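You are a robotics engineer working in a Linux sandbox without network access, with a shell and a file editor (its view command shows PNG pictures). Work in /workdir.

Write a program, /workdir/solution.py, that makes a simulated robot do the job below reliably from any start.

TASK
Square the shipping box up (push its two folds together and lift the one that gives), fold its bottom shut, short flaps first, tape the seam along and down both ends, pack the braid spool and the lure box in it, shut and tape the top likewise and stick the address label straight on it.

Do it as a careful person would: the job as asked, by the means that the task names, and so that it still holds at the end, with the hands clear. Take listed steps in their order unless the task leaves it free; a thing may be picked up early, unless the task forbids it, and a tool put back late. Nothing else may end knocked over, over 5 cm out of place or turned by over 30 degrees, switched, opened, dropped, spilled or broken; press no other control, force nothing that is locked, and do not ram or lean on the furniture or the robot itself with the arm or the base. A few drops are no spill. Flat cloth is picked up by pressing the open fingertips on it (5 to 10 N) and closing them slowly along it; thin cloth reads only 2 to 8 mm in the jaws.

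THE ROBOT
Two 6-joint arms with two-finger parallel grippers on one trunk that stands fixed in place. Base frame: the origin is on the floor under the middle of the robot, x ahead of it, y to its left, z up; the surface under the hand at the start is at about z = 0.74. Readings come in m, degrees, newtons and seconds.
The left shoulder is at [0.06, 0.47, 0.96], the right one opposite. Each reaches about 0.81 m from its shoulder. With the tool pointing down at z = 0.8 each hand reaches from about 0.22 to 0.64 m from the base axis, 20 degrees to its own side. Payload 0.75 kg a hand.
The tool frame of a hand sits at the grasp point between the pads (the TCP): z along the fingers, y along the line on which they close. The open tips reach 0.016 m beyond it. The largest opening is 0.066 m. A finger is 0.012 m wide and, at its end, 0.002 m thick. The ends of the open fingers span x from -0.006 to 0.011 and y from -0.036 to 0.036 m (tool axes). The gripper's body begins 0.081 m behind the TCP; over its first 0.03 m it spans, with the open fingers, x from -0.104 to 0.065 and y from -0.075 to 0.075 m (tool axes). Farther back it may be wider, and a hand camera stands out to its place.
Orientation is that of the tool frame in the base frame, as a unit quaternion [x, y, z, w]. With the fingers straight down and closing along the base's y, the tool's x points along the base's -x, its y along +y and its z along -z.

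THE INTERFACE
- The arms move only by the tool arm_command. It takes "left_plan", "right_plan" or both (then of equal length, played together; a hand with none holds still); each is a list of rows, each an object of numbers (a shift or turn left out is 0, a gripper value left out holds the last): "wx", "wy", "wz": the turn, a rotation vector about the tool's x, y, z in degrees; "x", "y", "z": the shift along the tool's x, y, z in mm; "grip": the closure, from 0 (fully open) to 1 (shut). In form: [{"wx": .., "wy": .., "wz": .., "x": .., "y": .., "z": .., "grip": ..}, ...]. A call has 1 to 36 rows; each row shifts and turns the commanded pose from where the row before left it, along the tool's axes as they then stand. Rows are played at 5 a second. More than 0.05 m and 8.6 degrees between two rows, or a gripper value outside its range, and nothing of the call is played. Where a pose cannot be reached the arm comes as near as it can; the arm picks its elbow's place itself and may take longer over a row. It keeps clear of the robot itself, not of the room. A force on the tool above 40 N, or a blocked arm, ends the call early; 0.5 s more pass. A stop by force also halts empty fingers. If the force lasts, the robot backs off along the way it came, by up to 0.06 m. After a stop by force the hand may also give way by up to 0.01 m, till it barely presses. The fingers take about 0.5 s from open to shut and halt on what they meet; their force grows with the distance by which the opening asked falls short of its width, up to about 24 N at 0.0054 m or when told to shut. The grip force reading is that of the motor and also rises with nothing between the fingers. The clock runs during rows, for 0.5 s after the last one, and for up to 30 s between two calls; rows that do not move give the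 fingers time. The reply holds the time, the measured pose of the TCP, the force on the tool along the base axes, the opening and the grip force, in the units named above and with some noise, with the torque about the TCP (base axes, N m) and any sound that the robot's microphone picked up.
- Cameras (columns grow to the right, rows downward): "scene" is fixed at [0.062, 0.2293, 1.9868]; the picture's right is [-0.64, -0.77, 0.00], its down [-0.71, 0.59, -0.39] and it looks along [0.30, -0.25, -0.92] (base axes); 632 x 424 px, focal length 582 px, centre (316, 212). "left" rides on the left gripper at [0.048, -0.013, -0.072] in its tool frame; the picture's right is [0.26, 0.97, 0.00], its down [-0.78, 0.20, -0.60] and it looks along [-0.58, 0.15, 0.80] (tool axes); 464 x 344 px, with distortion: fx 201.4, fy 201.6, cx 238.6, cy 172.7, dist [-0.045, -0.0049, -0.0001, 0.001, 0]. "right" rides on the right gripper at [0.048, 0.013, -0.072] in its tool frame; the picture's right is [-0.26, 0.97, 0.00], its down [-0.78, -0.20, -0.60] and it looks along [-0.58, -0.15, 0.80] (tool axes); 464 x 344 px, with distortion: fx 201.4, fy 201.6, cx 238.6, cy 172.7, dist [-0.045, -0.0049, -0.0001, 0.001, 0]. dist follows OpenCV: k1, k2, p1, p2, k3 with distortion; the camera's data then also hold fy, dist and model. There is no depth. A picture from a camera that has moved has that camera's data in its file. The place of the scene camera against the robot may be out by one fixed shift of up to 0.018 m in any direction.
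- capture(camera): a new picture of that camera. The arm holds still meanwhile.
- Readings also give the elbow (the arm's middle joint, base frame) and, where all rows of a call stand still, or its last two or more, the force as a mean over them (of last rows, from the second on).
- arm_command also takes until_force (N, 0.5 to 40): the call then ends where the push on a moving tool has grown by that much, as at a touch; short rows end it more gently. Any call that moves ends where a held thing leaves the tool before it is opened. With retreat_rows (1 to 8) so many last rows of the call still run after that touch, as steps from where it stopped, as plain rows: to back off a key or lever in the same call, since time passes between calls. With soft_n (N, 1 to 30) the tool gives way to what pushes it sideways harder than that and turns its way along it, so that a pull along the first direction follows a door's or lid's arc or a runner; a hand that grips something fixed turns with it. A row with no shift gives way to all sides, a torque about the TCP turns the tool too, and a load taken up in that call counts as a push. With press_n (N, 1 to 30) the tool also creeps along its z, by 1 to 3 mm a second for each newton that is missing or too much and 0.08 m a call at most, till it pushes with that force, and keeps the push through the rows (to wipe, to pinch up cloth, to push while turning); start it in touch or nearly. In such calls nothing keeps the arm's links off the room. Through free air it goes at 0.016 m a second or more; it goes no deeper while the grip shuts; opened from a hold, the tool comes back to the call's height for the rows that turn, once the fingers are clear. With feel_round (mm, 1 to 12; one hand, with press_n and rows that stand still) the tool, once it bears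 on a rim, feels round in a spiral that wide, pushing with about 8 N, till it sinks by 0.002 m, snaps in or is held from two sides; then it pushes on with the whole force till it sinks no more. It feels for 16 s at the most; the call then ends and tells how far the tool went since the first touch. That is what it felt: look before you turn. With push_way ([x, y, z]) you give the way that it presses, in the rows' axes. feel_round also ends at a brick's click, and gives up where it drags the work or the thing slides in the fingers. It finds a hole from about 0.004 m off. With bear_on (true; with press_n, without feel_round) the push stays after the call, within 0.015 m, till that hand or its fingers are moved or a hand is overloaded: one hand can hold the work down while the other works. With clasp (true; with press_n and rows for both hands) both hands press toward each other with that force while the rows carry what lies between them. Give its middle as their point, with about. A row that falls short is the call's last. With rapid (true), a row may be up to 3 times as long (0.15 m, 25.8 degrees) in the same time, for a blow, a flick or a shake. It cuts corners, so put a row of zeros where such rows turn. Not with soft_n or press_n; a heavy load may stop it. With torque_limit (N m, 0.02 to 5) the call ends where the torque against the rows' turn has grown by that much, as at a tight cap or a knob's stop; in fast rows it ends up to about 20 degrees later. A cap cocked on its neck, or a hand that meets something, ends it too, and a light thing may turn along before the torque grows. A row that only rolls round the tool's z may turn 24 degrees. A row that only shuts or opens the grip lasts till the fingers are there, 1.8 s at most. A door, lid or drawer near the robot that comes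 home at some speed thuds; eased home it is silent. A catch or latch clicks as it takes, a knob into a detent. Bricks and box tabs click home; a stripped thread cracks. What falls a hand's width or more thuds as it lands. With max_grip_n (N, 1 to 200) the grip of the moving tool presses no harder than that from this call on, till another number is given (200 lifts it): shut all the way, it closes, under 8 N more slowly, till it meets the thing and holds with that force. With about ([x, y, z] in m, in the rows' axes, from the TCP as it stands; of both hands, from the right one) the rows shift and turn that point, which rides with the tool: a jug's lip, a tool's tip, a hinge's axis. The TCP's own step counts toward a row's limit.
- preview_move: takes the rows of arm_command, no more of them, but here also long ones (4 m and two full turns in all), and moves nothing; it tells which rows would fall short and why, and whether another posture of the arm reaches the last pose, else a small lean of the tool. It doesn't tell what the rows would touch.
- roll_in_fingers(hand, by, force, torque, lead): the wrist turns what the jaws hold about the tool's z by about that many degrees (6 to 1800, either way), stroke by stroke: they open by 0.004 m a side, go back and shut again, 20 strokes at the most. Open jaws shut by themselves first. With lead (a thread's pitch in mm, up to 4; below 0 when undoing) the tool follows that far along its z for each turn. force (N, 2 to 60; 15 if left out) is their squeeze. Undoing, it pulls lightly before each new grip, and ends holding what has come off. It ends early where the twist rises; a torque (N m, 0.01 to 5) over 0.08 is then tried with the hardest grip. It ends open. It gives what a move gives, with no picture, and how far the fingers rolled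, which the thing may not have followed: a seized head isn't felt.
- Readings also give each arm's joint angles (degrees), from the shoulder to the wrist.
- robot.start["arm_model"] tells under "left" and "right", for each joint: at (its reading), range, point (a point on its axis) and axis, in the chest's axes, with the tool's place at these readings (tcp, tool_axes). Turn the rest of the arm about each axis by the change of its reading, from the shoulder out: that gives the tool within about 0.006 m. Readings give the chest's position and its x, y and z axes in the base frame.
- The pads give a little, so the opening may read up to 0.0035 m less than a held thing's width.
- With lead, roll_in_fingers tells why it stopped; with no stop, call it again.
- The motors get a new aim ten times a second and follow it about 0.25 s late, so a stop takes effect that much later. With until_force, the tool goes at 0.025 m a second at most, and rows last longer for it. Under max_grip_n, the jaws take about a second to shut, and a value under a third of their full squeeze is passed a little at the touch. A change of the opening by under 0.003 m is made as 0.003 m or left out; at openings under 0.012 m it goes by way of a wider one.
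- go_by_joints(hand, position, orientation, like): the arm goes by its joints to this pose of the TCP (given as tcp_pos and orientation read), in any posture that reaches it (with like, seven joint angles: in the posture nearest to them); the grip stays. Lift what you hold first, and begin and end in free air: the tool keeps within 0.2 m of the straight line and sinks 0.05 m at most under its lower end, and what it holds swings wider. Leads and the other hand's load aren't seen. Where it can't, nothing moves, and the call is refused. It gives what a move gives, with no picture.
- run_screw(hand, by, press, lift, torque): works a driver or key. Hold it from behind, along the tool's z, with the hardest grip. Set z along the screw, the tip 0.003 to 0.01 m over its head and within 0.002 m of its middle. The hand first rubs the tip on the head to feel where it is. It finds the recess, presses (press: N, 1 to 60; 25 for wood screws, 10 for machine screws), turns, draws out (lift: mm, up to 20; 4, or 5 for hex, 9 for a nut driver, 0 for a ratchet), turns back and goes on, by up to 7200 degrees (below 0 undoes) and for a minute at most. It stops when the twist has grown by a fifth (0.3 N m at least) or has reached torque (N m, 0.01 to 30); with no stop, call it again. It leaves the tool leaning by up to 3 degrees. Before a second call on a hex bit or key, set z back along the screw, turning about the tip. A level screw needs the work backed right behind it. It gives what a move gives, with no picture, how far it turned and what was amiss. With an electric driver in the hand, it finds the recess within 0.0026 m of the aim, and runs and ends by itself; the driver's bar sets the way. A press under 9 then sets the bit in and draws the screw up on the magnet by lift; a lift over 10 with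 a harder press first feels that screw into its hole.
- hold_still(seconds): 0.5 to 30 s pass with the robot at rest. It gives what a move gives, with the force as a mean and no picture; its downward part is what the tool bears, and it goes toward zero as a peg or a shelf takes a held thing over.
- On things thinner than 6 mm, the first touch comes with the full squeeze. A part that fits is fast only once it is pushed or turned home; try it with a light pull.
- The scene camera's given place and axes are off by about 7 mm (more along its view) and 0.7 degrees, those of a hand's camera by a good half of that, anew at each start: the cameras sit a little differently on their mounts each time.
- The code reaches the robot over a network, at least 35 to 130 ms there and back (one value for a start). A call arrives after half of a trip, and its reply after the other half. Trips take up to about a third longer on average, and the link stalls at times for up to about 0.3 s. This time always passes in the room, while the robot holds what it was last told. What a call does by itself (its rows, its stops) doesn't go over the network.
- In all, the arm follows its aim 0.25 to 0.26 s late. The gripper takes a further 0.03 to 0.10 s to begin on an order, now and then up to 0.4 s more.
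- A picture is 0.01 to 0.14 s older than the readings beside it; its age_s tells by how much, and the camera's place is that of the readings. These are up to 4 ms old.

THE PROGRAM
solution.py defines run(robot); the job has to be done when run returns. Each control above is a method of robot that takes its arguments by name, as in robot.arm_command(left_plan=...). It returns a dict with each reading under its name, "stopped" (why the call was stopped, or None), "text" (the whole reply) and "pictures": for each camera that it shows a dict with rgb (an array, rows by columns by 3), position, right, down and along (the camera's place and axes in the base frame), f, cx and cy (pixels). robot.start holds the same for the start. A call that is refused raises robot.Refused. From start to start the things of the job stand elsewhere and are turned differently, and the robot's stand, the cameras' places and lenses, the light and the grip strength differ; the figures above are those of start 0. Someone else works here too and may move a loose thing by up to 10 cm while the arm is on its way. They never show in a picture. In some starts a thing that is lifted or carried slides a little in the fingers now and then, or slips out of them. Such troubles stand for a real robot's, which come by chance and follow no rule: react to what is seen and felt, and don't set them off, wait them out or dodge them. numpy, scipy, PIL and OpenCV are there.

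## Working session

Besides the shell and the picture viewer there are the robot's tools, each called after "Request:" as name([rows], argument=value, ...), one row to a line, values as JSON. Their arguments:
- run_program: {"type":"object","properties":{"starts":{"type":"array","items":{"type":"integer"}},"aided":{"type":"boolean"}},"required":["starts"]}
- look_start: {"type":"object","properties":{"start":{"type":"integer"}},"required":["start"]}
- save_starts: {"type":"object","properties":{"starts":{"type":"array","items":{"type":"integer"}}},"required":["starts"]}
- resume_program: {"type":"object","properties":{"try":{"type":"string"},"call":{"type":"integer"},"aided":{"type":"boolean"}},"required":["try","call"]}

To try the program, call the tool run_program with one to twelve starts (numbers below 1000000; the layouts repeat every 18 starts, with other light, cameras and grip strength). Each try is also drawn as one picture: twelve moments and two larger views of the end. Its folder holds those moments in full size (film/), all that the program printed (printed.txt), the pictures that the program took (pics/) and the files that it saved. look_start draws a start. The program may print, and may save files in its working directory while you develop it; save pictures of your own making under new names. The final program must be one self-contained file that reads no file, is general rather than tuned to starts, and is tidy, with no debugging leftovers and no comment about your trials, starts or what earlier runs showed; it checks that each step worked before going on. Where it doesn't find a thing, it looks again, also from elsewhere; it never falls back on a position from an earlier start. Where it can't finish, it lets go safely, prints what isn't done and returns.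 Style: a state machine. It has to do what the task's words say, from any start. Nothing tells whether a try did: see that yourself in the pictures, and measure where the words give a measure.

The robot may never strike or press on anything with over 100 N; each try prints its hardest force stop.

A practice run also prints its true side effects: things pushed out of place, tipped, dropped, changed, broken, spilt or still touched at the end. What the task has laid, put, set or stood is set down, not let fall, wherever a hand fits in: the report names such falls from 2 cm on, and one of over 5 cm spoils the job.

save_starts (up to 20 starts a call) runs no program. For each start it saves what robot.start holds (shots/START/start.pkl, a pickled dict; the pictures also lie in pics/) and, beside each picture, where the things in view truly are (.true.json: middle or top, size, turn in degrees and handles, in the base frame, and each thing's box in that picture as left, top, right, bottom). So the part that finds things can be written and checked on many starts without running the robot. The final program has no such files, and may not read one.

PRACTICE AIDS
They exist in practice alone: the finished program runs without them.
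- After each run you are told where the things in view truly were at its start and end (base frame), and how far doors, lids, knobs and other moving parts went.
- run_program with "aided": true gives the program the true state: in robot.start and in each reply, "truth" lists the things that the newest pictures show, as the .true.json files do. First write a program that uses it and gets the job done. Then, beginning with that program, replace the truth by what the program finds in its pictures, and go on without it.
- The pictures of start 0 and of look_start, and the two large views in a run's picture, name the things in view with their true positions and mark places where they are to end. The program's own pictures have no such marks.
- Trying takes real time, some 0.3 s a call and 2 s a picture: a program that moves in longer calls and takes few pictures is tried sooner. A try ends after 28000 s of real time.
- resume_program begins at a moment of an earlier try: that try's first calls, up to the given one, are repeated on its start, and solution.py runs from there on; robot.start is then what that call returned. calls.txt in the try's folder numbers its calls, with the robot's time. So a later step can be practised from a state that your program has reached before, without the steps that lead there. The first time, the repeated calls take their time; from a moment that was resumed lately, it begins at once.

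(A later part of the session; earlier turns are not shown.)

View /tmp/a.png

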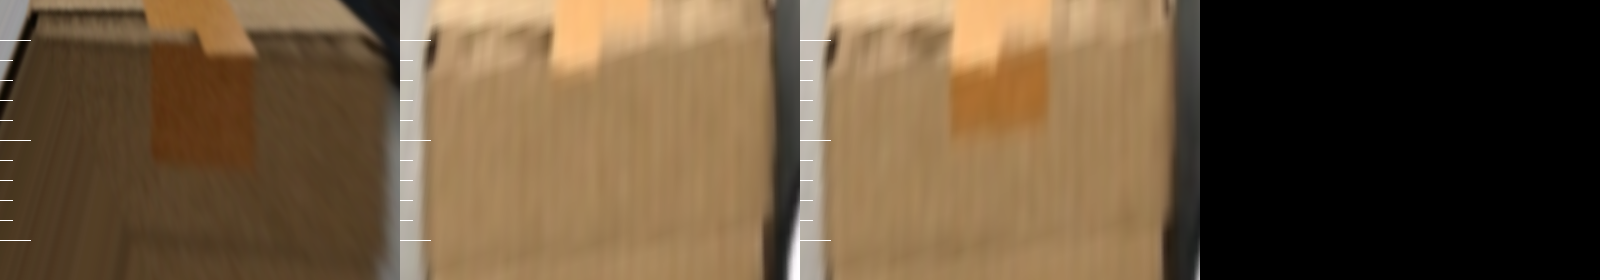

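```bash
cd /workdir && wc -l src/*.py && cat src/a_core.py
```

```text
  408 src/a_core.py
  428 src/b_see.py
  127 src/c_poses.py
  459 src/d_job.py
 1422 total
"""Squares a flat shipping box, tapes its bottom, packs it, tapes its top and labels it.

The program first calibrates both arms and all cameras on the flat box. From then on it works in
one true frame, finds things by fitting their outlines in the pictures, and runs a state machine
in which every state checks its result before it names the next one.
"""
import itertools
import math

import cv2
import numpy as np
from scipy.spatial.transform import Rotation

# ---------------------------------------------------------------------------------- geometry

X, Y, Z = np.eye(3)
TABLE = 0.74
HANDS = ('left', 'right')


class Trouble(Exception):
    """A step cannot be carried out."""


def V(*values):
    return np.array(values, float)


def unit(v):
    return np.asarray(v, float) / np.linalg.norm(v)


def sind(degrees):
    return math.sin(math.radians(degrees))


def cosd(degrees):
    return math.cos(math.radians(degrees))


def heading(v):
    return math.degrees(math.atan2(v[1], v[0]))


def wrap(degrees, period=360):
    return (degrees + period / 2) % period - period / 2


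def turn(vector):
    """The rotation matrix of a rotation vector in degrees."""
    return cv2.Rodrigues(np.radians(np.asarray(vector, float)))[0]


def rot(axis, degrees):
    return turn(unit(axis) * degrees)


def turn_of(R):
    return np.degrees(Rotation.from_matrix(R).as_rotvec())


def frame_y(z, y):
    """Axes with the given z, and y as near to the given one as that allows."""
    z = unit(z)
    y = unit(y - z * (y @ z))
    return np.column_stack([np.cross(y, z), y, z])


def frame_x(z, x):
    """Axes with the given z, and x as near to the given one as that allows."""
    z = unit(z)
    x = unit(x - z * (x @ z))
    return np.column_stack([x, np.cross(z, x), z])


DOWN = frame_y(-Z, Y)
TIP = V(0, 0, 0.016)


def lean(toward, degrees, R=DOWN):
    """The tool axes R with the wrist leaning toward a level direction."""
    return rot(np.cross(Z, toward), degrees) @ R


def at(point, R, offset=TIP):
    """The tool pose that puts the fingertips (or another point of the tool) on a point."""
    return point - R @ offset, R


def shifted(pose, by):
    return pose[0] + by, pose[1]


def backed(pose, by):
    return shifted(pose, -by * pose[1][:, 2])


def blend(a, b, part):
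    return a[0] + (b[0] - a[0]) * part, a[1] @ turn(turn_of(a[1].T @ b[1]) * part)


def steps_between(a, b, shift, angle):
    return max(1, math.ceil(np.linalg.norm(b[0] - a[0]) / shift),
               math.ceil(np.linalg.norm(turn_of(a[1].T @ b[1])) / angle))


def line(a, b, n):
    return [blend(a, b, k / n) for k in range(1, n + 1)]


def chain(start, poses, shift=0.03, angle=6.0):
    path = []
    for pose in poses:
        path += line(start, pose, steps_between(start, pose, shift, angle))
        start = pose
    return path


# -------------------------------------------------------------------------------- kinematics

SHOULDER = {'left': V(0.06, 0.47, 0.96), 'right': V(0.06, -0.47, 0.96)}
READING_SIGN = {'left': V(-1, 1, 1, -1, 1, -1), 'right': np.ones(6)}
UPPER_ARM, FOREARM, HAND, ELBOW_KINK, REACH = 0.3059, 0.300, 0.1998, 11.31, 0.598
LOW, HIGH = V(-175, -104, 2, -175, -105, -175), V(175, 70, 178, 175, 126, 175)


def fk(hand, q):
    """The TCP, the tool's axes, the elbow and the wrist at the joint angles q."""
    waist = turn(Z * q[0])
    elbow = SHOULDER[hand] + waist @ turn(Y * (q[1] + ELBOW_KINK)) @ Z * UPPER_ARM
    fore = waist @ turn(Y * (q[1] + q[2]))
    wrist = elbow + fore @ Z * FOREARM
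    R = fore @ turn(Z * q[3]) @ turn(Y * q[4]) @ turn(Z * q[5])
    return wrist + R @ Z * HAND, R, elbow, wrist


def stretch(hand, pose):
    return np.linalg.norm(pose[0] - HAND * pose[1][:, 2] - SHOULDER[hand])


def ik(hand, pose, near=None):
    """The joint angles that come nearest to a pose; of the two wrists, the one like `near`."""
    w = pose[0] - HAND * pose[1][:, 2] - SHOULDER[hand]
    d = np.clip(np.linalg.norm(w), 0.06, UPPER_ARM + FOREARM - 0.001)
    bend = 180 - math.degrees(math.acos((UPPER_ARM ** 2 + FOREARM ** 2 - d * d) / (2 * UPPER_ARM * FOREARM)))
    raised = math.degrees(math.atan2(math.hypot(w[0], w[1]), w[2])
                          - math.acos((UPPER_ARM ** 2 + d * d - FOREARM ** 2) / (2 * UPPER_ARM * d)))
    M = (turn(Z * heading(w)) @ turn(Y * (raised + bend))).T @ pose[1]
    roll, pitch = heading(M[:, 2]), math.degrees(math.acos(np.clip(M[2, 2], -1, 1)))
    twist = heading((-M[2, 0], M[2, 1]))
    arm = [heading(w), raised - ELBOW_KINK, bend + ELBOW_KINK]
    both = V(*arm, roll, pitch, twist), V(*arm, wrap(roll + 180), -pitch, wrap(twist + 180))
    return both[0] if near is None else min(both, key=lambda q: np.abs(q - near).sum())


def margin(hand, pose):
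    """Roughly how many degrees are left to the nearest limit of the arm at this pose."""
    q = ik(hand, pose)
    return min(np.min(q - LOW), np.min(HIGH - q), (REACH - stretch(hand, pose)) * 300)


def jacobian(hand, q):
    p, R, elbow, wrist = fk(hand, q)
    waist = turn(Z * q[0])
    fore = waist @ turn(Y * (q[1] + q[2]))
    axes = np.array([Z, waist @ Y, waist @ Y, fore @ Z, fore @ turn(Z * q[3]) @ Y, R @ Z])
    points = np.array([SHOULDER[hand], SHOULDER[hand], elbow, wrist, wrist, wrist])
    return np.vstack([np.cross(axes, p - points).T, axes.T])


def slab(x0, x1, y0, y1, z0, z1):
    """A block as its middle, axes and half sizes."""
    return V(x0 + x1, y0 + y1, z0 + z1) / 2, np.eye(3), V(x1 - x0, y1 - y0, z1 - z0) / 2


def rod(a, b, radius):
    along = unit(b - a)
    return (a + b) / 2, frame_y(along, X if abs(along[0]) < 0.9 else Y), V(radius, radius, np.linalg.norm(b - a) / 2)


def blocks(slabs, p=np.zeros(3), R=np.eye(3)):
    """Blocks given in the frame (p, R), as three arrays in the outer frame."""
    middles, axes, halves = (np.array(column) for column in zip(*slabs))
    return p + middles @ R.T, R @ axes, halves


def joined(*groups):
    return tuple(np.concatenate(column) for column in zip(*groups))


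def finger_slabs(opening):
    slabs = [slab(-0.03, 0.03, -0.08, 0.08, -0.11, -0.078)]
    for side, (z0, z1, thick, wide) in itertools.product((1, -1), (
            (-0.01, 0.019, 0.009, 0.012), (-0.035, -0.01, 0.018, 0.02), (-0.08, -0.035, 0.04, 0.027))):
        slabs.append(slab(-wide, wide, *sorted((side * (opening / 2 - 0.003), side * (opening / 2 + thick))), z0, z1))
    return slabs


BODY_SLABS = [slab(0.03, 0.075, -0.035, 0.035, -0.11, -0.065), slab(-0.115, -0.03, -0.035, 0.035, -0.155, -0.1),
              slab(-0.045, 0.045, -0.045, 0.045, -0.23, -0.11)]
HAND_POINTS = np.array([(0, 0.036, 0.016), (0, -0.036, 0.016), (0, 0.075, -0.09), (0, -0.075, -0.09),
                        (0.07, 0, -0.07), (0.07, 0, -0.105), (-0.11, 0, -0.105), (-0.11, 0, -0.15), (0, 0, -0.2)])


def hand_points(pose):
    return pose[0] + HAND_POINTS @ pose[1].T


# ------------------------------------------------------------------------------------ motion

STIFFNESS = V(43, 265, 227, 78, 37, 10.4)       # N m per radian of each joint
FRICTION_LAG = V(0.3, 0.55, 0.5, 0.3, 0.15, 0.3)  # degrees by which each joint trails its aim
MOST_LOAD = V(7, 0.5, 0.5, 7, 3, 0)
WRENCH_STEP = V(1, 1, 2, 0.25, 0.25, 0.25)


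class Arm:
    """Turns the true poses that are wanted of one arm into the poses to command.

    The command leads the wanted pose by the arm's calibration, its sag, its friction, and the
    give of its soft joints under the force that the hand is to exert.
    """

    def __init__(self, hand):
        self.hand = hand
        self.zero, self.base = np.zeros(6), np.zeros(3)
        self.way, self.bias, self.load, self.load_goal, self.wrench, self.wrench_goal = np.zeros((6, 6))
        self.q = self.want = self.command = None

    def true_pose(self, q):
        p, R = fk(self.hand, q)[:2]
        return p + self.base, R

    def joints(self, pose, near=None):
        return ik(self.hand, shifted(pose, -self.base), near)

    def sag(self, q):
        p, _, elbow, wrist = fk(self.hand, q)
        out = turn(Z * q[0]) @ X
        upper, fore, tool = (elbow - SHOULDER[self.hand]) @ out, (wrist - elbow) @ out, (p - wrist) @ out
        return V(0, 0.4 - 3.2 * upper - 3.0 * fore - 1.3 * tool, -0.55, 0, -0.17 - 2.3 * tool, 0)

    def aim(self, pose):
        q = self.joints(pose, self.q)
        self.way = np.clip(self.way + (q - self.q) / 0.3, -1, 1)
        self.load = self.load + np.clip(self.load_goal - self.load, -0.7, 0.7)
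        self.wrench = self.wrench + np.clip(self.wrench_goal - self.wrench, -WRENCH_STEP, WRENCH_STEP)
        give = np.degrees(jacobian(self.hand, q).T @ self.wrench / STIFFNESS)
        motor = q - self.zero + give + self.sag(q) + FRICTION_LAG * self.way + self.bias + self.load
        motor = np.clip(motor, np.maximum(LOW + 1.5, V(-180, -180, ELBOW_KINK + 9, -180, -180, -180)), HIGH - 1.5)
        self.q, self.want, self.command = q, pose, fk(self.hand, motor)[:2]
        return self.command


class Blocked(Trouble):
    """A move was cut short."""


class Body:
    """The two arms, moved along paths of true poses."""

    def __init__(self, robot):
        self.robot, self.last, self.heard = robot, robot.start, []
        self.arms = {hand: Arm(hand) for hand in HANDS}
        for hand, arm in self.arms.items():
            arm.q, arm.want = self.joints(hand), self.pose(hand)
            arm.command = arm.want

    def call(self, name, **arguments):
        reply = getattr(self.robot, name)(**arguments)
        if 'left_tcp_pos' in reply:
            self.last = reply
        self.heard += [row for row in reply['text'].split('\n') if 'heard' in row]
        return reply

    def read_pose(self, hand):
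        return np.array(self.last[hand + '_tcp_pos']), Rotation.from_quat(self.last[hand + '_orientation']).as_matrix()

    def read_joints(self, hand):
        rough = np.delete(self.last[hand + '_joint angles'], 2) * READING_SIGN[hand]
        q = ik(hand, self.read_pose(hand), rough)
        return q if abs(q[4]) > 5 else rough

    def joints(self, hand):
        return self.read_joints(hand) + self.arms[hand].zero

    def pose(self, hand):
        return self.arms[hand].true_pose(self.joints(hand))

    def want(self, hand):
        return self.arms[hand].want

    def lag(self, hand):
        """Where the hand is, from where it is wanted."""
        return self.pose(hand)[0] - self.want(hand)[0]

    def opening(self, hand):
        return self.last[hand + '_gripper_width']

    def outline(self, seen_by):
        """Blocks round all of the robot that can hide things from a camera."""
        groups = []
        for hand in HANDS:
            _, _, elbow, wrist = fk(hand, self.joints(hand))
            own = hand == seen_by
            groups.append(blocks(finger_slabs(self.opening(hand)) + BODY_SLABS * (not own), *self.pose(hand)))
            groups.append(blocks([rod(SHOULDER[hand], elbow, 0.045), rod(elbow, wrist, 0.04)]))
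        return joined(*groups)

    def reset(self, hand, pose=None):
        """Goes through free air to a pose by the joints, which also renews the commanded pose."""
        arm = self.arms[hand]
        pose = pose or self.pose(hand)
        arm.bias, arm.load, arm.load_goal, arm.wrench, arm.wrench_goal = np.zeros((5, 6))
        arm.q = arm.joints(pose)
        p, R = arm.aim(pose)
        self.call('go_by_joints', hand=hand, position=p.tolist(), orientation=Rotation.from_matrix(R).as_quat().tolist(),
                  like=np.insert(arm.q * READING_SIGN[hand], 2, 0).tolist())

    def play(self, grip=None, max_grip_n=None, **paths):
        """Plays a path for one or both hands; `grip` gives a hand one closure, or one for each pose."""
        n = max(map(len, paths.values()))
        rows = {hand: [] for hand in paths}
        for i in range(n):
            legs = {hand: (self.want(hand), path[min(i, len(path) - 1)]) for hand, path in paths.items()}
            parts = max(steps_between(*leg, 0.034, 6.2) for leg in legs.values())
            for part in range(1, parts + 1):
                aims = {hand: (self.arms[hand].command, self.arms[hand].aim(blend(*leg, part / parts)))
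                        for hand, leg in legs.items()}
                count = max(steps_between(*pair, 0.048, 8.4) for pair in aims.values())
                for hand, pair in aims.items():
                    poses = [pair[0]] + line(*pair, count)
                    for (p0, R0), (p1, R1) in zip(poses, poses[1:]):
                        values = np.r_[R0.T @ (p1 - p0) * 1000, turn_of(R0.T @ R1)].tolist()
                        row = dict(zip(('x', 'y', 'z', 'wx', 'wy', 'wz'), values))
                        if grip and hand in grip:
                            row['grip'] = float(np.broadcast_to(grip[hand], n)[i])
                        rows[hand].append(row)
        extra = {'max_grip_n': max_grip_n} if max_grip_n else {}
        for first in range(0, max(map(len, rows.values())), 36):
            reply = self.call('arm_command', **{hand + '_plan': plan[first:first + 36] for hand, plan in rows.items()}, **extra)
            if reply['stopped'] or 'out of reach' in reply['text']:
                for hand in paths:
                    arm = self.arms[hand]
                    arm.q, arm.want, arm.command = self.joints(hand), self.pose(hand), self.read_pose(hand)
                raise Blocked(reply['stopped'] or 'a pose was out of reach')

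    def move(self, step=0.03, rows=1, grip=None, max_grip_n=None, **goals):
        """Takes one or both hands straight to their goals."""
        for hand in grip or {}:
            goals.setdefault(hand, self.want(hand))
        n = max(rows, *(steps_between(self.want(hand), goal, step, 6.0) for hand, goal in goals.items()))
        self.play(grip, max_grip_n, **{hand: line(self.want(hand), goal, n) for hand, goal in goals.items()})

    def shift(self, step=0.03, **shifts):
        self.move(step, **{hand: shifted(self.want(hand), by) for hand, by in shifts.items()})

    def grip(self, force=None, **closures):
        self.move(rows=6 if force else 4, grip=closures, max_grip_n=force)

    def joint_path(self, hand, goal, floor):
        """A path that is straight in the joints, raised where the hand would sink below the floor."""
        arm = self.arms[hand]
        q0, q1 = arm.q, arm.joints(goal)
        n = math.ceil(np.linalg.norm(q1 - q0) / 6) + 1
        path = [arm.true_pose(q0 + (q1 - q0) * k / n) for k in range(n + 1)]
        lowest = np.array([hand_points(pose)[:, 2].min() for pose in path])
        floors = np.minimum(floor, np.linspace(lowest[0], lowest[-1], n + 1))
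        return [shifted(pose, Z * lift) for pose, lift in zip(path, np.maximum(floors - lowest, 0))][1:]

    def swing(self, floor=1.0, grip=None, **goals):
        """Takes one or both hands through free air to their goals, whatever turn that needs."""
        self.play(grip, **{hand: self.joint_path(hand, goal, floor) for hand, goal in goals.items()})

    def settle(self, *hands, within=0.0015):
        """Takes out what is left between the wanted and the measured poses, in free air."""
        for _ in range(2):
            off = [hand for hand in hands if np.linalg.norm(self.lag(hand)) > within]
            for hand in off:
                arm = self.arms[hand]
                error = np.clip(arm.q - self.joints(hand), -1.0, 1.0)
                error *= np.abs(error) > 0.08
                arm.way = np.where(error != 0, np.sign(error), arm.way)
                arm.bias = np.clip(arm.bias + 0.5 * error, -1.0, 1.0)
            if off:
                self.play(**{hand: [self.want(hand)] * 2 for hand in off})

    def track(self, every=3, **paths):
        """Plays paths against a side load, which it learns on the way from the joints' give."""
        for first in range(0, max(map(len, paths.values())), every):
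            self.play(**{hand: path[first:first + every] or path[-1:] for hand, path in paths.items()})
            for hand in paths:
                arm = self.arms[hand]
                arm.load_goal = np.clip(arm.load + 0.9 * (arm.q - self.joints(hand)), -MOST_LOAD, MOST_LOAD)

    def exert(self, hand, *forces):
        """From the next move on the hand exerts these forces, each given with its offset from the TCP."""
        self.arms[hand].wrench_goal = sum((np.r_[f, np.cross(offset, f)] for f, offset in forces), np.zeros(6))

    def press(self, hand, force):
        self.exert(hand, (force, np.zeros(3)))

    def relax(self, *hands):
        for hand in hands:
            self.arms[hand].load_goal, self.arms[hand].wrench_goal = np.zeros((2, 6))

    def wait(self, seconds):
        self.call('hold_still', seconds=seconds)
```

```bash
cd /workdir && cat src/b_see.py
```

```text
# ------------------------------------------------------------------------------------ vision

class Picture:
    """An undistorted, white-balanced picture with its camera's pose and maps of its colours."""

    def __init__(self, camera, data, tint=None):
        self.camera, self.f, self.centre = camera, float(data['f']), V(data['cx'], data['cy'])
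        rgb = np.asarray(data['rgb'])
        if data.get('dist') is not None:
            def lens(fy):
                return np.array([[self.f, 0, data['cx']], [0, fy, data['cy']], [0, 0, 1]])
            rgb = cv2.undistort(rgb, lens(data.get('fy', self.f)), np.array(data['dist'], float), None, lens(self.f))
        self.size = V(rgb.shape[1], rgb.shape[0])
        u, _, vt = np.linalg.svd(np.column_stack([data['right'], data['down'], data['along']]))
        self.pose = np.array(data['position'], float), u @ vt
        smooth = cv2.GaussianBlur(rgb.astype('f4'), (0, 0), 0.7)
        self.tint = self.grey_tint(smooth) if tint is None else tint
        self.rgb = smooth * self.tint
        self.screens, self.maps = None, {}

    @staticmethod
    def grey_tint(rgb):
        pixels = rgb[::2, ::2].reshape(-1, 3)
        pixels = pixels[(pixels.min(1) > 50) & (pixels.max(1) < 245)]
        casts, cast = np.log(pixels[:, [0, 2]] / pixels[:, [1]]), np.zeros(2)
        for radius in (0.22, 0.12, 0.06):
            near = np.linalg.norm(casts - cast, axis=1) < radius
            if near.any():
                cast = np.median(casts[near], 0)
        return np.exp(-V(cast[0], 0, cast[1])).astype('f4')

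    def colour(self, name):
        """How much each pixel is of a colour, from 0 to 1."""
        if name not in self.maps:
            r, g, b = cv2.split(self.rgb)
            warm, red = (r - b) / (r + b + 14), (r - g) / (r + g + 14)
            self.maps[name] = np.clip({
                'card': lambda: warm / 0.2 * (r > g),
                'orange': lambda: np.minimum((red - 0.08) / 0.1, (g - b) / (np.abs(r - b) + 10) * 8 - 0.5),
                'tape': lambda: np.minimum((warm - 0.27) / 0.2, (g - b) / (np.abs(r - b) + 10) * 8 - 1),
                'red': lambda: np.minimum(red / 0.25, 2 - (g - b) / (np.abs(r - b) + 10) * 7),
                'white': lambda: np.minimum(b, r) / 200,
            }[name](), 0, 1).astype('f4')
        return self.maps[name]

    def sample(self, image, pixels):
        flat = np.nan_to_num(pixels).reshape(-1, 2).astype('f4')
        flat = np.pad(flat, ((0, -len(flat) % 1024), (0, 0))).reshape(-1, 1024, 2)
        if not len(flat):
            return np.zeros(pixels.shape[:-1] + image.shape[2:])
        values = cv2.remap(image, flat, None, cv2.INTER_LINEAR, borderMode=cv2.BORDER_REPLICATE)
        return values.reshape(-1, *image.shape[2:])[:pixels.size // 2].reshape(pixels.shape[:-1] + image.shape[2:])

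    def depth(self, points):
        return (points - self.pose[0]) @ self.pose[1][:, 2]

    def project(self, points):
        local = (points - self.pose[0]) @ self.pose[1]
        return self.centre + self.f * local[..., :2] / np.maximum(local[..., 2:], 1e-3)

    def inside(self, pixels):
        return ((pixels > 4) & (pixels < self.size - 5)).all(-1)

    def hits(self, pixels, solids):
        """The depth of the nearest block behind each pixel, inf where there is none."""
        middles, axes, halves = solids
        rays = np.column_stack([(pixels - self.centre) / self.f, np.ones(len(pixels))]) @ self.pose[1].T
        start = np.einsum('bi,bij->bj', self.pose[0] - middles, axes)[:, None]
        way = rays @ axes
        way = np.where(np.abs(way) < 1e-9, 1e-9, way)
        t0, t1 = (-halves[:, None] - start) / way, (halves[:, None] - start) / way
        near, far = np.minimum(t0, t1).max(2), np.maximum(t0, t1).min(2)
        return np.where((near <= far) & (far > 0), near, np.inf).min(0)

    def shows(self, points):
        """Which points lie in the picture and are not hidden by the robot."""
        pixels, depth = self.project(points), self.depth(points)
        return self.inside(pixels) & (depth > 0.03) & (self.hits(pixels, self.screens) > depth - 0.002)

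    def hidden(self):
        """A map of the pixels that the robot covers."""
        if 'hidden' not in self.maps:
            columns, rows = np.meshgrid(np.arange(3, self.size[0], 6), np.arange(3, self.size[1], 6))
            covered = np.isfinite(self.hits(np.column_stack([columns.ravel(), rows.ravel()]), self.screens))
            self.maps['hidden'] = cv2.resize(covered.reshape(rows.shape).astype('f4'), self.rgb.shape[1::-1])
        return self.maps['hidden']

    def edges(self, colour, pixels, normals, reach):
        """Where the colour ends along each normal, and whether it ends there clearly."""
        offsets = np.arange(-reach - 3, reach + 3.1, 0.5)
        values = self.sample(self.colour(colour), pixels[:, None] + offsets[:, None] * normals[:, None])
        total = np.cumsum(np.pad(values, ((0, 0), (1, 0))), 1)
        drop = (2 * total[:, 6:-6] - total[:, :-12] - total[:, 12:]) / 6
        offsets = offsets[5:-6] + 0.25
        rows = np.arange(len(pixels))
        best = np.clip(np.argmax(drop - 0.25 * (offsets / reach) ** 2, 1), 1, len(offsets) - 2)
        before, peak, after = (drop[rows, best + k] for k in (-1, 0, 1))
        fine = np.clip(0.5 * (before - after) / np.minimum(before - 2 * peak + after, -1e-6), -1, 1)
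        return pixels + (offsets[best] + 0.5 * fine)[:, None] * normals, peak > 0.3


class Shape:
    """A thing of one colour. `build` makes its blocks from a vector of values; of the blocks
    named in `discs` only the ellipse in their x-y plane counts."""

    def __init__(self, colour, build, discs=(), pitch=0.012):
        self.colour, self.build, self.discs, self.pitch = colour, build, discs, pitch

    def edge_points(self, solids):
        """Points on all edges: the block of each, its place in that block and the edge's direction."""
        ids, places, ways = [], [], []
        for i, half in enumerate(solids[2]):
            if i in self.discs:
                angles = np.linspace(0, 2 * math.pi, 32, endpoint=False)
                ring = np.column_stack([np.cos(angles), np.sin(angles), 0 * angles])
                found = [(ring * half, np.cross(Z, ring))]
            else:
                found = []
                for axis, s1, s2 in itertools.product(np.flatnonzero(half > 0.005), (-1, 1), (-1, 1)):
                    t = np.linspace(-1, 1, int(2 * half[axis] / self.pitch) + 3)[1:-1]
                    place = np.roll(np.column_stack([t, 0 * t + s1, 0 * t + s2]), axis, 1)
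                    found.append((place * half, np.tile(np.eye(3)[axis], (len(t), 1))))
            for place, way in found:
                ids += [i] * len(place)
                places.append(place)
                ways.append(way)
        return np.array(ids), np.vstack(places), np.vstack(ways)

    @staticmethod
    def points(solids, ids, places):
        return solids[0][ids] + np.einsum('nij,nj->ni', solids[1][ids], places)

    def outline(self, picture, values, whole=False):
        """The points of the outline that a picture shows (or all), with their pixels and outward normals."""
        solids = self.build(values)
        ids, places, ways = self.edge_points(solids)
        points = self.points(solids, ids, places)
        keep = picture.depth(points) > 0.05 if whole else picture.shows(points)
        ids, places, ways = ids[keep], places[keep], ways[keep]
        pixels = picture.project(self.points(solids, ids, places))
        along = picture.project(self.points(solids, ids, places + 1e-4 * ways)) - pixels
        normals = along[:, ::-1] * V(1, -1) / (np.linalg.norm(along, axis=1, keepdims=True) + 1e-12)
        round_ = np.isin(ids, self.discs)
        inward = picture.project(self.points(solids, ids, places * 0.9)) - pixels
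        flat = tuple(np.delete(column, self.discs, 0) for column in solids)

        def free(distance):
            if not len(flat[0]):
                return np.ones(len(ids), bool)
            return np.isinf(picture.hits(pixels + distance * normals, flat))
        ahead, behind = free(0.05), free(-0.05)
        normals[np.where(round_, (inward * normals).sum(1) > 0, behind)] *= -1
        keep = free(2) & free(5) & (round_ | ((ahead != behind) & ~free(-2) & ~free(-4)))
        return ids[keep], places[keep], pixels[keep], normals[keep]

    def fit(self, pictures, values, spread, reaches=(12, 6, 3, 3), adjust=None, extra=None, also=()):
        """Fits the values to the pictures, each held near its guess by its spread (0 fixes it).

        `adjust` sets the pictures' poses from the values, `extra` adds residuals in pixels, and
        `also` names shapes of other colours that share the values.
        Gives the values, the share of the outline that lies on an edge, and the values' spreads.
        """
        guess, spread = np.array(values, float), np.array(spread, float)
        free, z = np.flatnonzero(spread), np.zeros(np.count_nonzero(spread))

        def unpack(z):
            x = guess.copy()
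            x[free] += z * spread[free]
            if adjust:
                adjust(x)
            return x

        def residuals(z):
            x = unpack(z)
            solids = {shape: shape.build(x) for shape in (self, *also)}
            parts = [((picture.project(self.points(solids[shape], ids, places)) - found) * normals).sum(1)
                     for shape, picture, ids, places, found, normals in matches]
            return np.concatenate(parts + ([extra(x)] if extra else []))

        for reach in reaches:
            x, matches, total = unpack(z), [], 0
            for shape, picture in itertools.product((self, *also), pictures):
                ids, places, pixels, normals = shape.outline(picture, x)
                found, clear = picture.edges(shape.colour, pixels, normals, reach)
                matches.append((shape, picture, ids[clear], places[clear], found[clear], normals[clear]))
                total += len(ids)
            r = residuals(z)
            J = np.column_stack([(residuals(z + 1e-3 * e) - r) / 1e-3 for e in np.eye(len(z))])
            z0 = z
            for _ in range(5):
                now = r + J @ (z - z0)
                weights = 1 / (1 + (now / (reach / 4)) ** 2) / (0.6 + reach / 8) ** 2
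                information = J.T @ (J * weights[:, None]) + np.eye(len(z))
                z = z - np.linalg.solve(information, J.T @ (weights * now) + z)
        share = np.count_nonzero(np.abs(residuals(z)) < 1.5) / max(total, 20)
        left = np.zeros(len(guess))
        left[free] = spread[free] * np.sqrt(np.diag(np.linalg.inv(information)))
        return unpack(z), share, left

    def evidence(self, pictures, values):
        """How well the colour ends at the outline, summed along it."""
        total = 0
        for picture in pictures:
            _, _, pixels, normals = self.outline(picture, values)
            inner, outer = (picture.sample(picture.colour(self.colour), pixels + k * normals) for k in (-4, 4))
            total += (inner - outer - 0.35).sum()
        return total

    def search(self, pictures, values, shift, yaw, step=0.008, band=0.006):
        """Tries the thing at places and turns round a guess (values 0, 1 and 3), and gives the best
        one with the contrast across its outline."""
        values = np.array(values, float)
        grid = np.arange(-shift, shift + 1e-6, step)
        moves = np.array([(dx, dy, 0) for dx in grid for dy in grid])
        best = -1, values
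        for turned in np.arange(-yaw, yaw + 1e-6, 5):
            x = values.copy()
            x[3] += turned
            score, count = np.zeros(len(moves)), np.zeros(len(moves))
            for picture in pictures:
                ids, places, _, normals = self.outline(picture, x, whole=True)
                some = slice(None, None, len(ids) // 60 + 1)
                points = self.points(self.build(x), ids[some], places[some]) + moves[:, None]
                pixels = picture.project(points)
                across = normals[some] * (band * picture.f / np.maximum(picture.depth(points), 0.05))[..., None]
                seen = picture.inside(pixels) & (picture.sample(picture.hidden(), pixels) < 0.5)
                colour = picture.colour(self.colour)
                score += ((picture.sample(colour, pixels - across) - picture.sample(colour, pixels + across)) * seen).sum(1)
                count += seen.sum(1)
            score /= np.maximum(count, 0.7 * count.max() + 10)
            if score.max() > best[0]:
                x[:2] += moves[score.argmax(), :2]
                best = score.max(), x
        return best[1], best[0]


class Thing:
    """A rigid thing, given as parts of one colour each: (colour, blocks, which of them are discs)."""

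    def __init__(self, *parts):
        self.parts = parts

    @staticmethod
    def pose(base, x):
        return base[0] + base[1] @ x[:3], base[1] @ turn(Z * x[3]) @ turn((x[4], x[5], 0))

    def shapes(self, base):
        return [Shape(colour, lambda x, slabs=slabs: blocks(slabs, *self.pose(base, x)), discs, 0.006)
                for colour, slabs, discs in self.parts]

    def fit(self, pictures, pose, spread, reaches=(24, 12, 6, 3, 3)):
        """The pose that fits the pictures, and the share of the outline that bears it out."""
        first, *others = self.shapes(pose)
        x, share, _ = first.fit(pictures, np.zeros(6), spread, reaches, also=others)
        return self.pose(pose, x), share

    def refit(self, pictures, pose):
        return self.fit(pictures, pose, (0.01, 0.01, 0, 5, 0, 0))

    def find(self, pictures, middle, shift, yaw):
        """Seeks the thing as it lies, round a place and within so many degrees."""
        origin = np.zeros(3), np.eye(3)
        x, contrast = self.shapes(origin)[0].search(pictures, np.r_[middle, 0, 0, 0], shift, yaw)
        pose, share = self.refit(pictures, self.pose(origin, x))
        return pose, share * (contrast > 0.35)


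def prism(middle, radius, half_height, n):
    """Blocks that together make a cylinder."""
    return [(middle, rot(Z, angle), V(radius * cosd(60 / n), radius * sind(90 / n), half_height))
            for angle in np.arange(n) * 180 / n]


def disc(middle, radius):
    return middle, np.eye(3), V(radius, radius, 0)


# The tape gun's frame sits in its handle where that is gripped: x to the nose, z up as it lies.
ROLLER, NOSE = V(0.19, -0.034, 0.003), V(0.195, 0, -0.029)
GUN = Thing(('red', [slab(-0.107, 0.021, -0.011, 0.011, -0.014, 0.014), disc(V(0.082, 0.027, 0.027), 0.036)], (1,)),
            ('tape', prism(V(0.082, 0.027, 0.003), 0.053, 0.024, 12) + prism(ROLLER, 0.014, 0.024, 4)
             + [(V(0.1525, 0.006, 0.003), rot(Z, -60.7), V(0.056, 0.0005, 0.024))], ()))

FLAT = np.eye(3)
STANDING = np.column_stack([-Z, X, -Y])
FRONT, FAR, BACK, NEAR = range(4)


class Box:
    """The shipping box: the middle of its walls, its axes, its corner angle and its flaps' angles.

    The first four flaps are those of the end that is worked on. Its x runs from that end to the
    other, its y along the front wall, its z toward the back wall.
    """

    def __init__(self, middle, axes, corner=90.0, flaps=np.zeros(8)):
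        self.middle, self.axes, self.corner, self.flaps = np.array(middle, float), axes, corner, np.array(flaps, float)

    def values(self):
        return np.r_[self.middle, 0, 0, 0, self.corner, self.flaps]

    def changed(self, x):
        return Box(x[:3], turn((x[4], x[5], 0)) @ rot(Z, x[3]) @ self.axes, x[6], x[7:15])

    def moved(self, middle, axes=None, corner=None):
        return Box(middle, self.axes if axes is None else axes, corner or self.corner, self.flaps)

    def toward(self, other, part):
        middle, axes = blend((self.middle, self.axes), (other.middle, other.axes), part)
        return self.moved(middle, axes, self.corner + (other.corner - self.corner) * part)

    def way_to(self, other, shift=0.012, angle=3.0):
        n = max(steps_between((self.middle, self.axes), (other.middle, other.axes), shift, angle),
                math.ceil(abs(other.corner - self.corner) / angle))
        return [self.toward(other, k / n) for k in range(1, n + 1)]

    def near(self, other, shift, angle):
        return steps_between((self.middle, self.axes), (other.middle, other.axes), shift, angle) == 1

    def shape(self):
        return Shape('card', lambda x: self.changed(x).panels())

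    def side(self):
        """From the front wall to the back wall, in the box's axes."""
        return 0.17 * V(0, -cosd(self.corner), sind(self.corner))

    def panels(self):
        a, d = V(0, -0.12, 0) - self.side() / 2, V(0, 0.12, 0) - self.side() / 2
        ring, slabs = [a, d, -a, -d, a], []
        for wall in range(4):
            length = (0.24, 0.17)[wall % 2]
            along = (ring[wall + 1] - ring[wall]) / length
            inward = V(0, -along[2], along[1])
            middle = (ring[wall] + ring[wall + 1]) / 2 - 0.002 * inward
            slabs.append((middle, np.array([X, along, inward]).T, (0.0505, length / 2, 0.002)))
            for end, up in ((0, -X), (4, X)):
                c, s = cosd(self.flaps[end + wall]), sind(self.flaps[end + wall])
                out = c * up + s * inward
                slabs.append((middle + (0.051, 0.047)[wall % 2] * up + 0.0425 * out,
                              np.array([out, along, c * inward - s * up]).T, (0.0425, length / 2 - 0.003, 0.002)))
        return blocks(slabs, self.middle, self.axes)

    def yaw(self):
        return heading(self.axes[:, 1])

    def rim(self):
        """Of the standing box: the middle of its upper rim, and axes along the seam, to the front and up."""
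        return self.middle + 0.051 * Z, rot(Z, self.yaw())

    def on_front(self, x, y, z=0.0):
        """A point from the middle of the front wall's inner face."""
        return self.middle + self.axes @ (V(x, y, z) - self.side() / 2)

    def on_back(self, x, y, z=0.0):
        """A point from the middle of the back wall's inner face."""
        return self.middle + self.axes @ (V(x, y, z) + self.side() / 2)


class Eyes:
    """Takes pictures and gives them their true poses."""

    ARM_SPREAD = V(1, 0.5, 0.5, 3, 3, 3, 0.004, 0.004, 0.003, 0.005, 0.005, 0.005, 0.3, 0.3, 0.3)
    SCENE_SPREAD = V(0.012, 0.012, 0.015, 0.7, 0.7, 0.7)
    FINGERTIPS = np.array([(0.0065, -0.033, 0.016), (0.0065, 0.033, 0.016)])

    def __init__(self, body):
        self.body, self.tints = body, {}
        self.errors = {'scene': np.zeros(6), 'left': np.zeros(15), 'right': np.zeros(15)}

    def take(self, *cameras):
        pictures = []
        for camera in cameras:
            picture = Picture(camera, self.body.call('capture', camera=camera)['pictures'][camera], self.tints.get(camera))
            self.tints[camera], picture.given = picture.tint, picture.pose
            if camera in HANDS:
                p, R = self.body.read_pose(camera)
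                picture.q, picture.given = self.body.read_joints(camera), (R.T @ (picture.pose[0] - p), R.T @ picture.pose[1])
            picture.screens = self.body.outline(camera)
            self.place(picture, self.errors[camera])
            pictures.append(picture)
        return pictures

    @staticmethod
    def place(picture, error):
        """Sets a picture's pose by its camera's errors; for a hand's camera those of the joints and the base come first."""
        p, R = picture.given[0] + error[-6:-3], turn(error[-3:]) @ picture.given[1]
        if picture.camera in HANDS:
            tcp, tool = fk(picture.camera, picture.q + error[:6])[:2]
            picture.tool = tcp + error[6:9], tool
            p, R = picture.tool[0] + tool @ p, tool @ R
        picture.pose = p, R

    def fingertips(self, pictures):
        """The pixels of the two open fingertips, which stay dark in all pictures of a hand's camera."""
        first = pictures[0]
        light = np.percentile([picture.rgb.max(2) for picture in pictures], 80, axis=0)
        pixels = []
        for side, (u, v) in zip((1, -1), first.project(first.tool[0] + self.FINGERTIPS @ first.tool[1].T).astype(int)):
            window = cv2.resize(light[v - 30:v + 30, u - 30:u + 30], None, fx=4, fy=4)
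            rows, columns = np.nonzero(window < 0.5 * (np.percentile(window, 5) + np.percentile(window, 80)))
            tip = np.argmax(side * columns - 1.2 * rows)
            pixels.append((u - 30.4 + columns[tip] / 4, v - 30.4 + rows[tip] / 4))
        return np.array(pixels)

    def calibrate(self, pictures, box):
        """Fits the errors of both arms and all cameras, and the flat box, to pictures of that box."""
        parts = {'scene': slice(15, 21), 'left': slice(21, 36), 'right': slice(36, 51)}
        own = {hand: [picture for picture in pictures if picture.camera == hand] for hand in HANDS}
        tips = {hand: self.fingertips(own[hand]) for hand in HANDS}

        def adjust(x):
            for picture in pictures:
                self.place(picture, x[parts[picture.camera]])

        def tip_residuals(_):
            views = [own[hand][0] for hand in HANDS]
            return np.tile([view.project(view.tool[0] + self.FINGERTIPS @ view.tool[1].T) - tips[view.camera]
                            for view in views], 6).ravel()

        spread = np.r_[0.02, 0.02, 0, 3, np.zeros(11), self.SCENE_SPREAD, self.ARM_SPREAD, self.ARM_SPREAD]
        x, share, _ = box.shape().fit(pictures, np.r_[box.values(), np.zeros(36)], spread, (32, 24, 16, 8, 4, 3, 3),
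                                      adjust, tip_residuals)
        self.errors = {camera: x[part] for camera, part in parts.items()}
        for hand, arm in self.body.arms.items():
            arm.zero, arm.base = self.errors[hand][:6], self.errors[hand][6:9]
        return box.changed(x), share
```

```bash
cd /workdir && cat src/c_poses.py
```

```text
# ------------------------------------------------------------------------ poses at the work

PARK = {'left': (V(0.30, 0.42, 1.05), DOWN), 'right': (V(0.30, -0.52, 1.08), DOWN)}
CAMERA_AT = {'left': V(0.048, -0.013, -0.072), 'right': V(0.048, 0.013, -0.072)}
CAMERA_ALONG = {'left': V(-0.58, 0.15, 0.80), 'right': V(-0.58, -0.15, 0.80)}
LOWER_FINGER = V(0, 0.033, 0.016)


def look(hand, target, R, distance, above=14):
    """The pose with the tool axes R whose camera sees the target so many degrees above its middle."""
    along = CAMERA_ALONG[hand]
    return target - R @ (unit(rot(np.cross(Z, along), -above) @ along) * distance + CAMERA_AT[hand]), R


def blank_hold(hand, box, z):
    """Shut fingers on the flat box."""
    if hand == 'left':
        across = np.clip(-0.185 - box.middle[1], 0, 0.06)
        return at(box.on_front(-0.035, across, z), box.axes @ lean(V(-0.4, 1, 0), 35, rot(Z, -68) @ DOWN))
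    return at(box.on_back(-0.02, -0.06, z), box.axes @ lean(V(0, -1, 0), 15, rot(Z, 68) @ DOWN))


def flap_hook(box, x, z):
    """The right hand's lower fingertip at a place from the hinge of the flat box's back flap."""
    return at(box.on_back(x - 0.051, 0.01, z), box.axes @ lean(-X, 45, rot(Z, 90) @ DOWN), LOWER_FINGER)


def back_pinch(box, splay, radius=0.073):
    out = box.axes @ V(-cosd(splay), 0, sind(splay))
    return box.on_back(-0.051, 0.01, 0.002) + radius * out, frame_x(-out, -box.axes[:, 1])


def front_pinch(box, splay, radius=0.062):
    out = box.axes @ V(-cosd(splay), 0, -sind(splay))
    return box.on_front(-0.051, -0.08, -0.002) + radius * out, frame_x(-out, -box.axes[:, 1])


def flap_pinch(hand, box, splay):
    """A hand on its long flap of the standing box."""
    return front_pinch(box, splay, 0.068) if hand == 'left' else back_pinch(box, splay, 0.068)


def short_push(rim, end, inward, z, leaning):
    m, S = rim
    out = S[:, 0] * end
    R = lean(-S[:, 1], 5, lean(out, leaning, rot(Z, -end * 35) @ frame_y(-Z, -S[:, 0])))
    return at(m + out * (0.12 - inward) + Z * z, R)


def short_sweep(rim, end):
    """Shut fingers fold a short flap in, and on down into the box so that it stays level."""
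    path = []
    for fold in range(-25, 126, 6):
        radius = 0.058 - max(fold, 0) * 0.00002
        path.append(short_push(rim, end, radius * sind(fold) - 0.004 * max(0, cosd(fold)),
                               radius * cosd(fold) - 0.002, 19 + 6 * max(0, 1 - fold / 90)))
    return path + chain(path[-1], [short_push(rim, end, 0.034, -0.052, 10), short_push(rim, end, 0.014, -0.06, 6)], 0.005)


def long_push(rim, side, fold, z=0.0):
    """Shut fingers on the outside of a long flap: the left hand's on the front one (side 1)."""
    m, S = rim
    out = S[:, 1] * side
    if side > 0:
        R = lean(out, 26, lean(-S[:, 0], 28, frame_x(-Z, 0.6 * out - S[:, 0])))
    else:
        R = lean(out, 38 - 0.3 * min(0, fold) + 0.1 * max(fold, 0), frame_x(-Z, out))
    return at(m - 0.052 * S[:, 0] + out * (0.086 - 0.062 * sind(fold) + 0.004 * max(0, cosd(fold)))
              + Z * (0.003 + 0.062 * cosd(fold) + z), R)


def facing(toward, leaning):
    """Tool axes with the wrist and its camera leaning toward a level direction."""
    return lean(toward, leaning, frame_x(-Z, toward))


def wrist_toward(point, toward, leaning):
    return at(point, facing(toward, leaning))


def straddle(rim, across, z):
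    """The open left hand with a fingertip on each long flap."""
    m, S = rim
    return wrist_toward(m + S @ V(0.01, across, z), rot(Z, -28) @ -S[:, 0], 45)


def side_hold(rim, z):
    """The left hand on the front flap, clear of the seam."""
    m, S = rim
    return wrist_toward(m + S @ V(-0.03, 0.058, z), rot(Z, 18) @ S[:, 1], 42)


def clasp(hand, middle, yaw, turned, slant, gap=0.0):
    """Open fingertips on a long wall; the box is `turned` about the line between the two hands."""
    across = rot(Z, yaw) @ Y
    out = across if hand == 'left' else -across
    up = rot(across, turned + (-18 if hand == 'left' else 30)) @ Z
    slant *= 0.8 if hand == 'left' and slant > 0 else 1
    return at(middle + out * (0.087 + 0.006 * abs(sind(slant)) + gap), frame_x(-out * cosd(slant) - up * sind(slant), up))


def label_pinch(point, along, pitch):
    return at(point, frame_y(along * cosd(pitch) - Z * sind(pitch), Z))


def gun_axes(S, tilt):
    """The gun's axes over the seam, nose down, tilted so far toward the seam's near end."""
    return rot(S[:, 1], -tilt) @ np.column_stack([-Z, S[:, 0], -S[:, 1]])


def gun_tool(G, pitch):
    return frame_y(G @ V(cosd(pitch), 0, -sind(pitch)), -G[:, 1])


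def gun_grip(gun, raised, tip=V(0.004, 0, -0.018)):
    """Upright fingers on the handle of the gun, which is raised so many degrees about its nose."""
    p, G = gun
    return at(p + G @ (NOSE + rot(Y, raised) @ (tip - NOSE)), gun_tool(G, 90))


def grippable(gun):
    """The gun's pose, turned a little where the wrist's last joint would not reach it."""
    p, G = gun
    off = wrap(heading(G[:, 0]) - heading(p - SHOULDER['right']))
    return p, rot(Z, math.copysign(max(abs(off), 10), off + 2) - off) @ G
```

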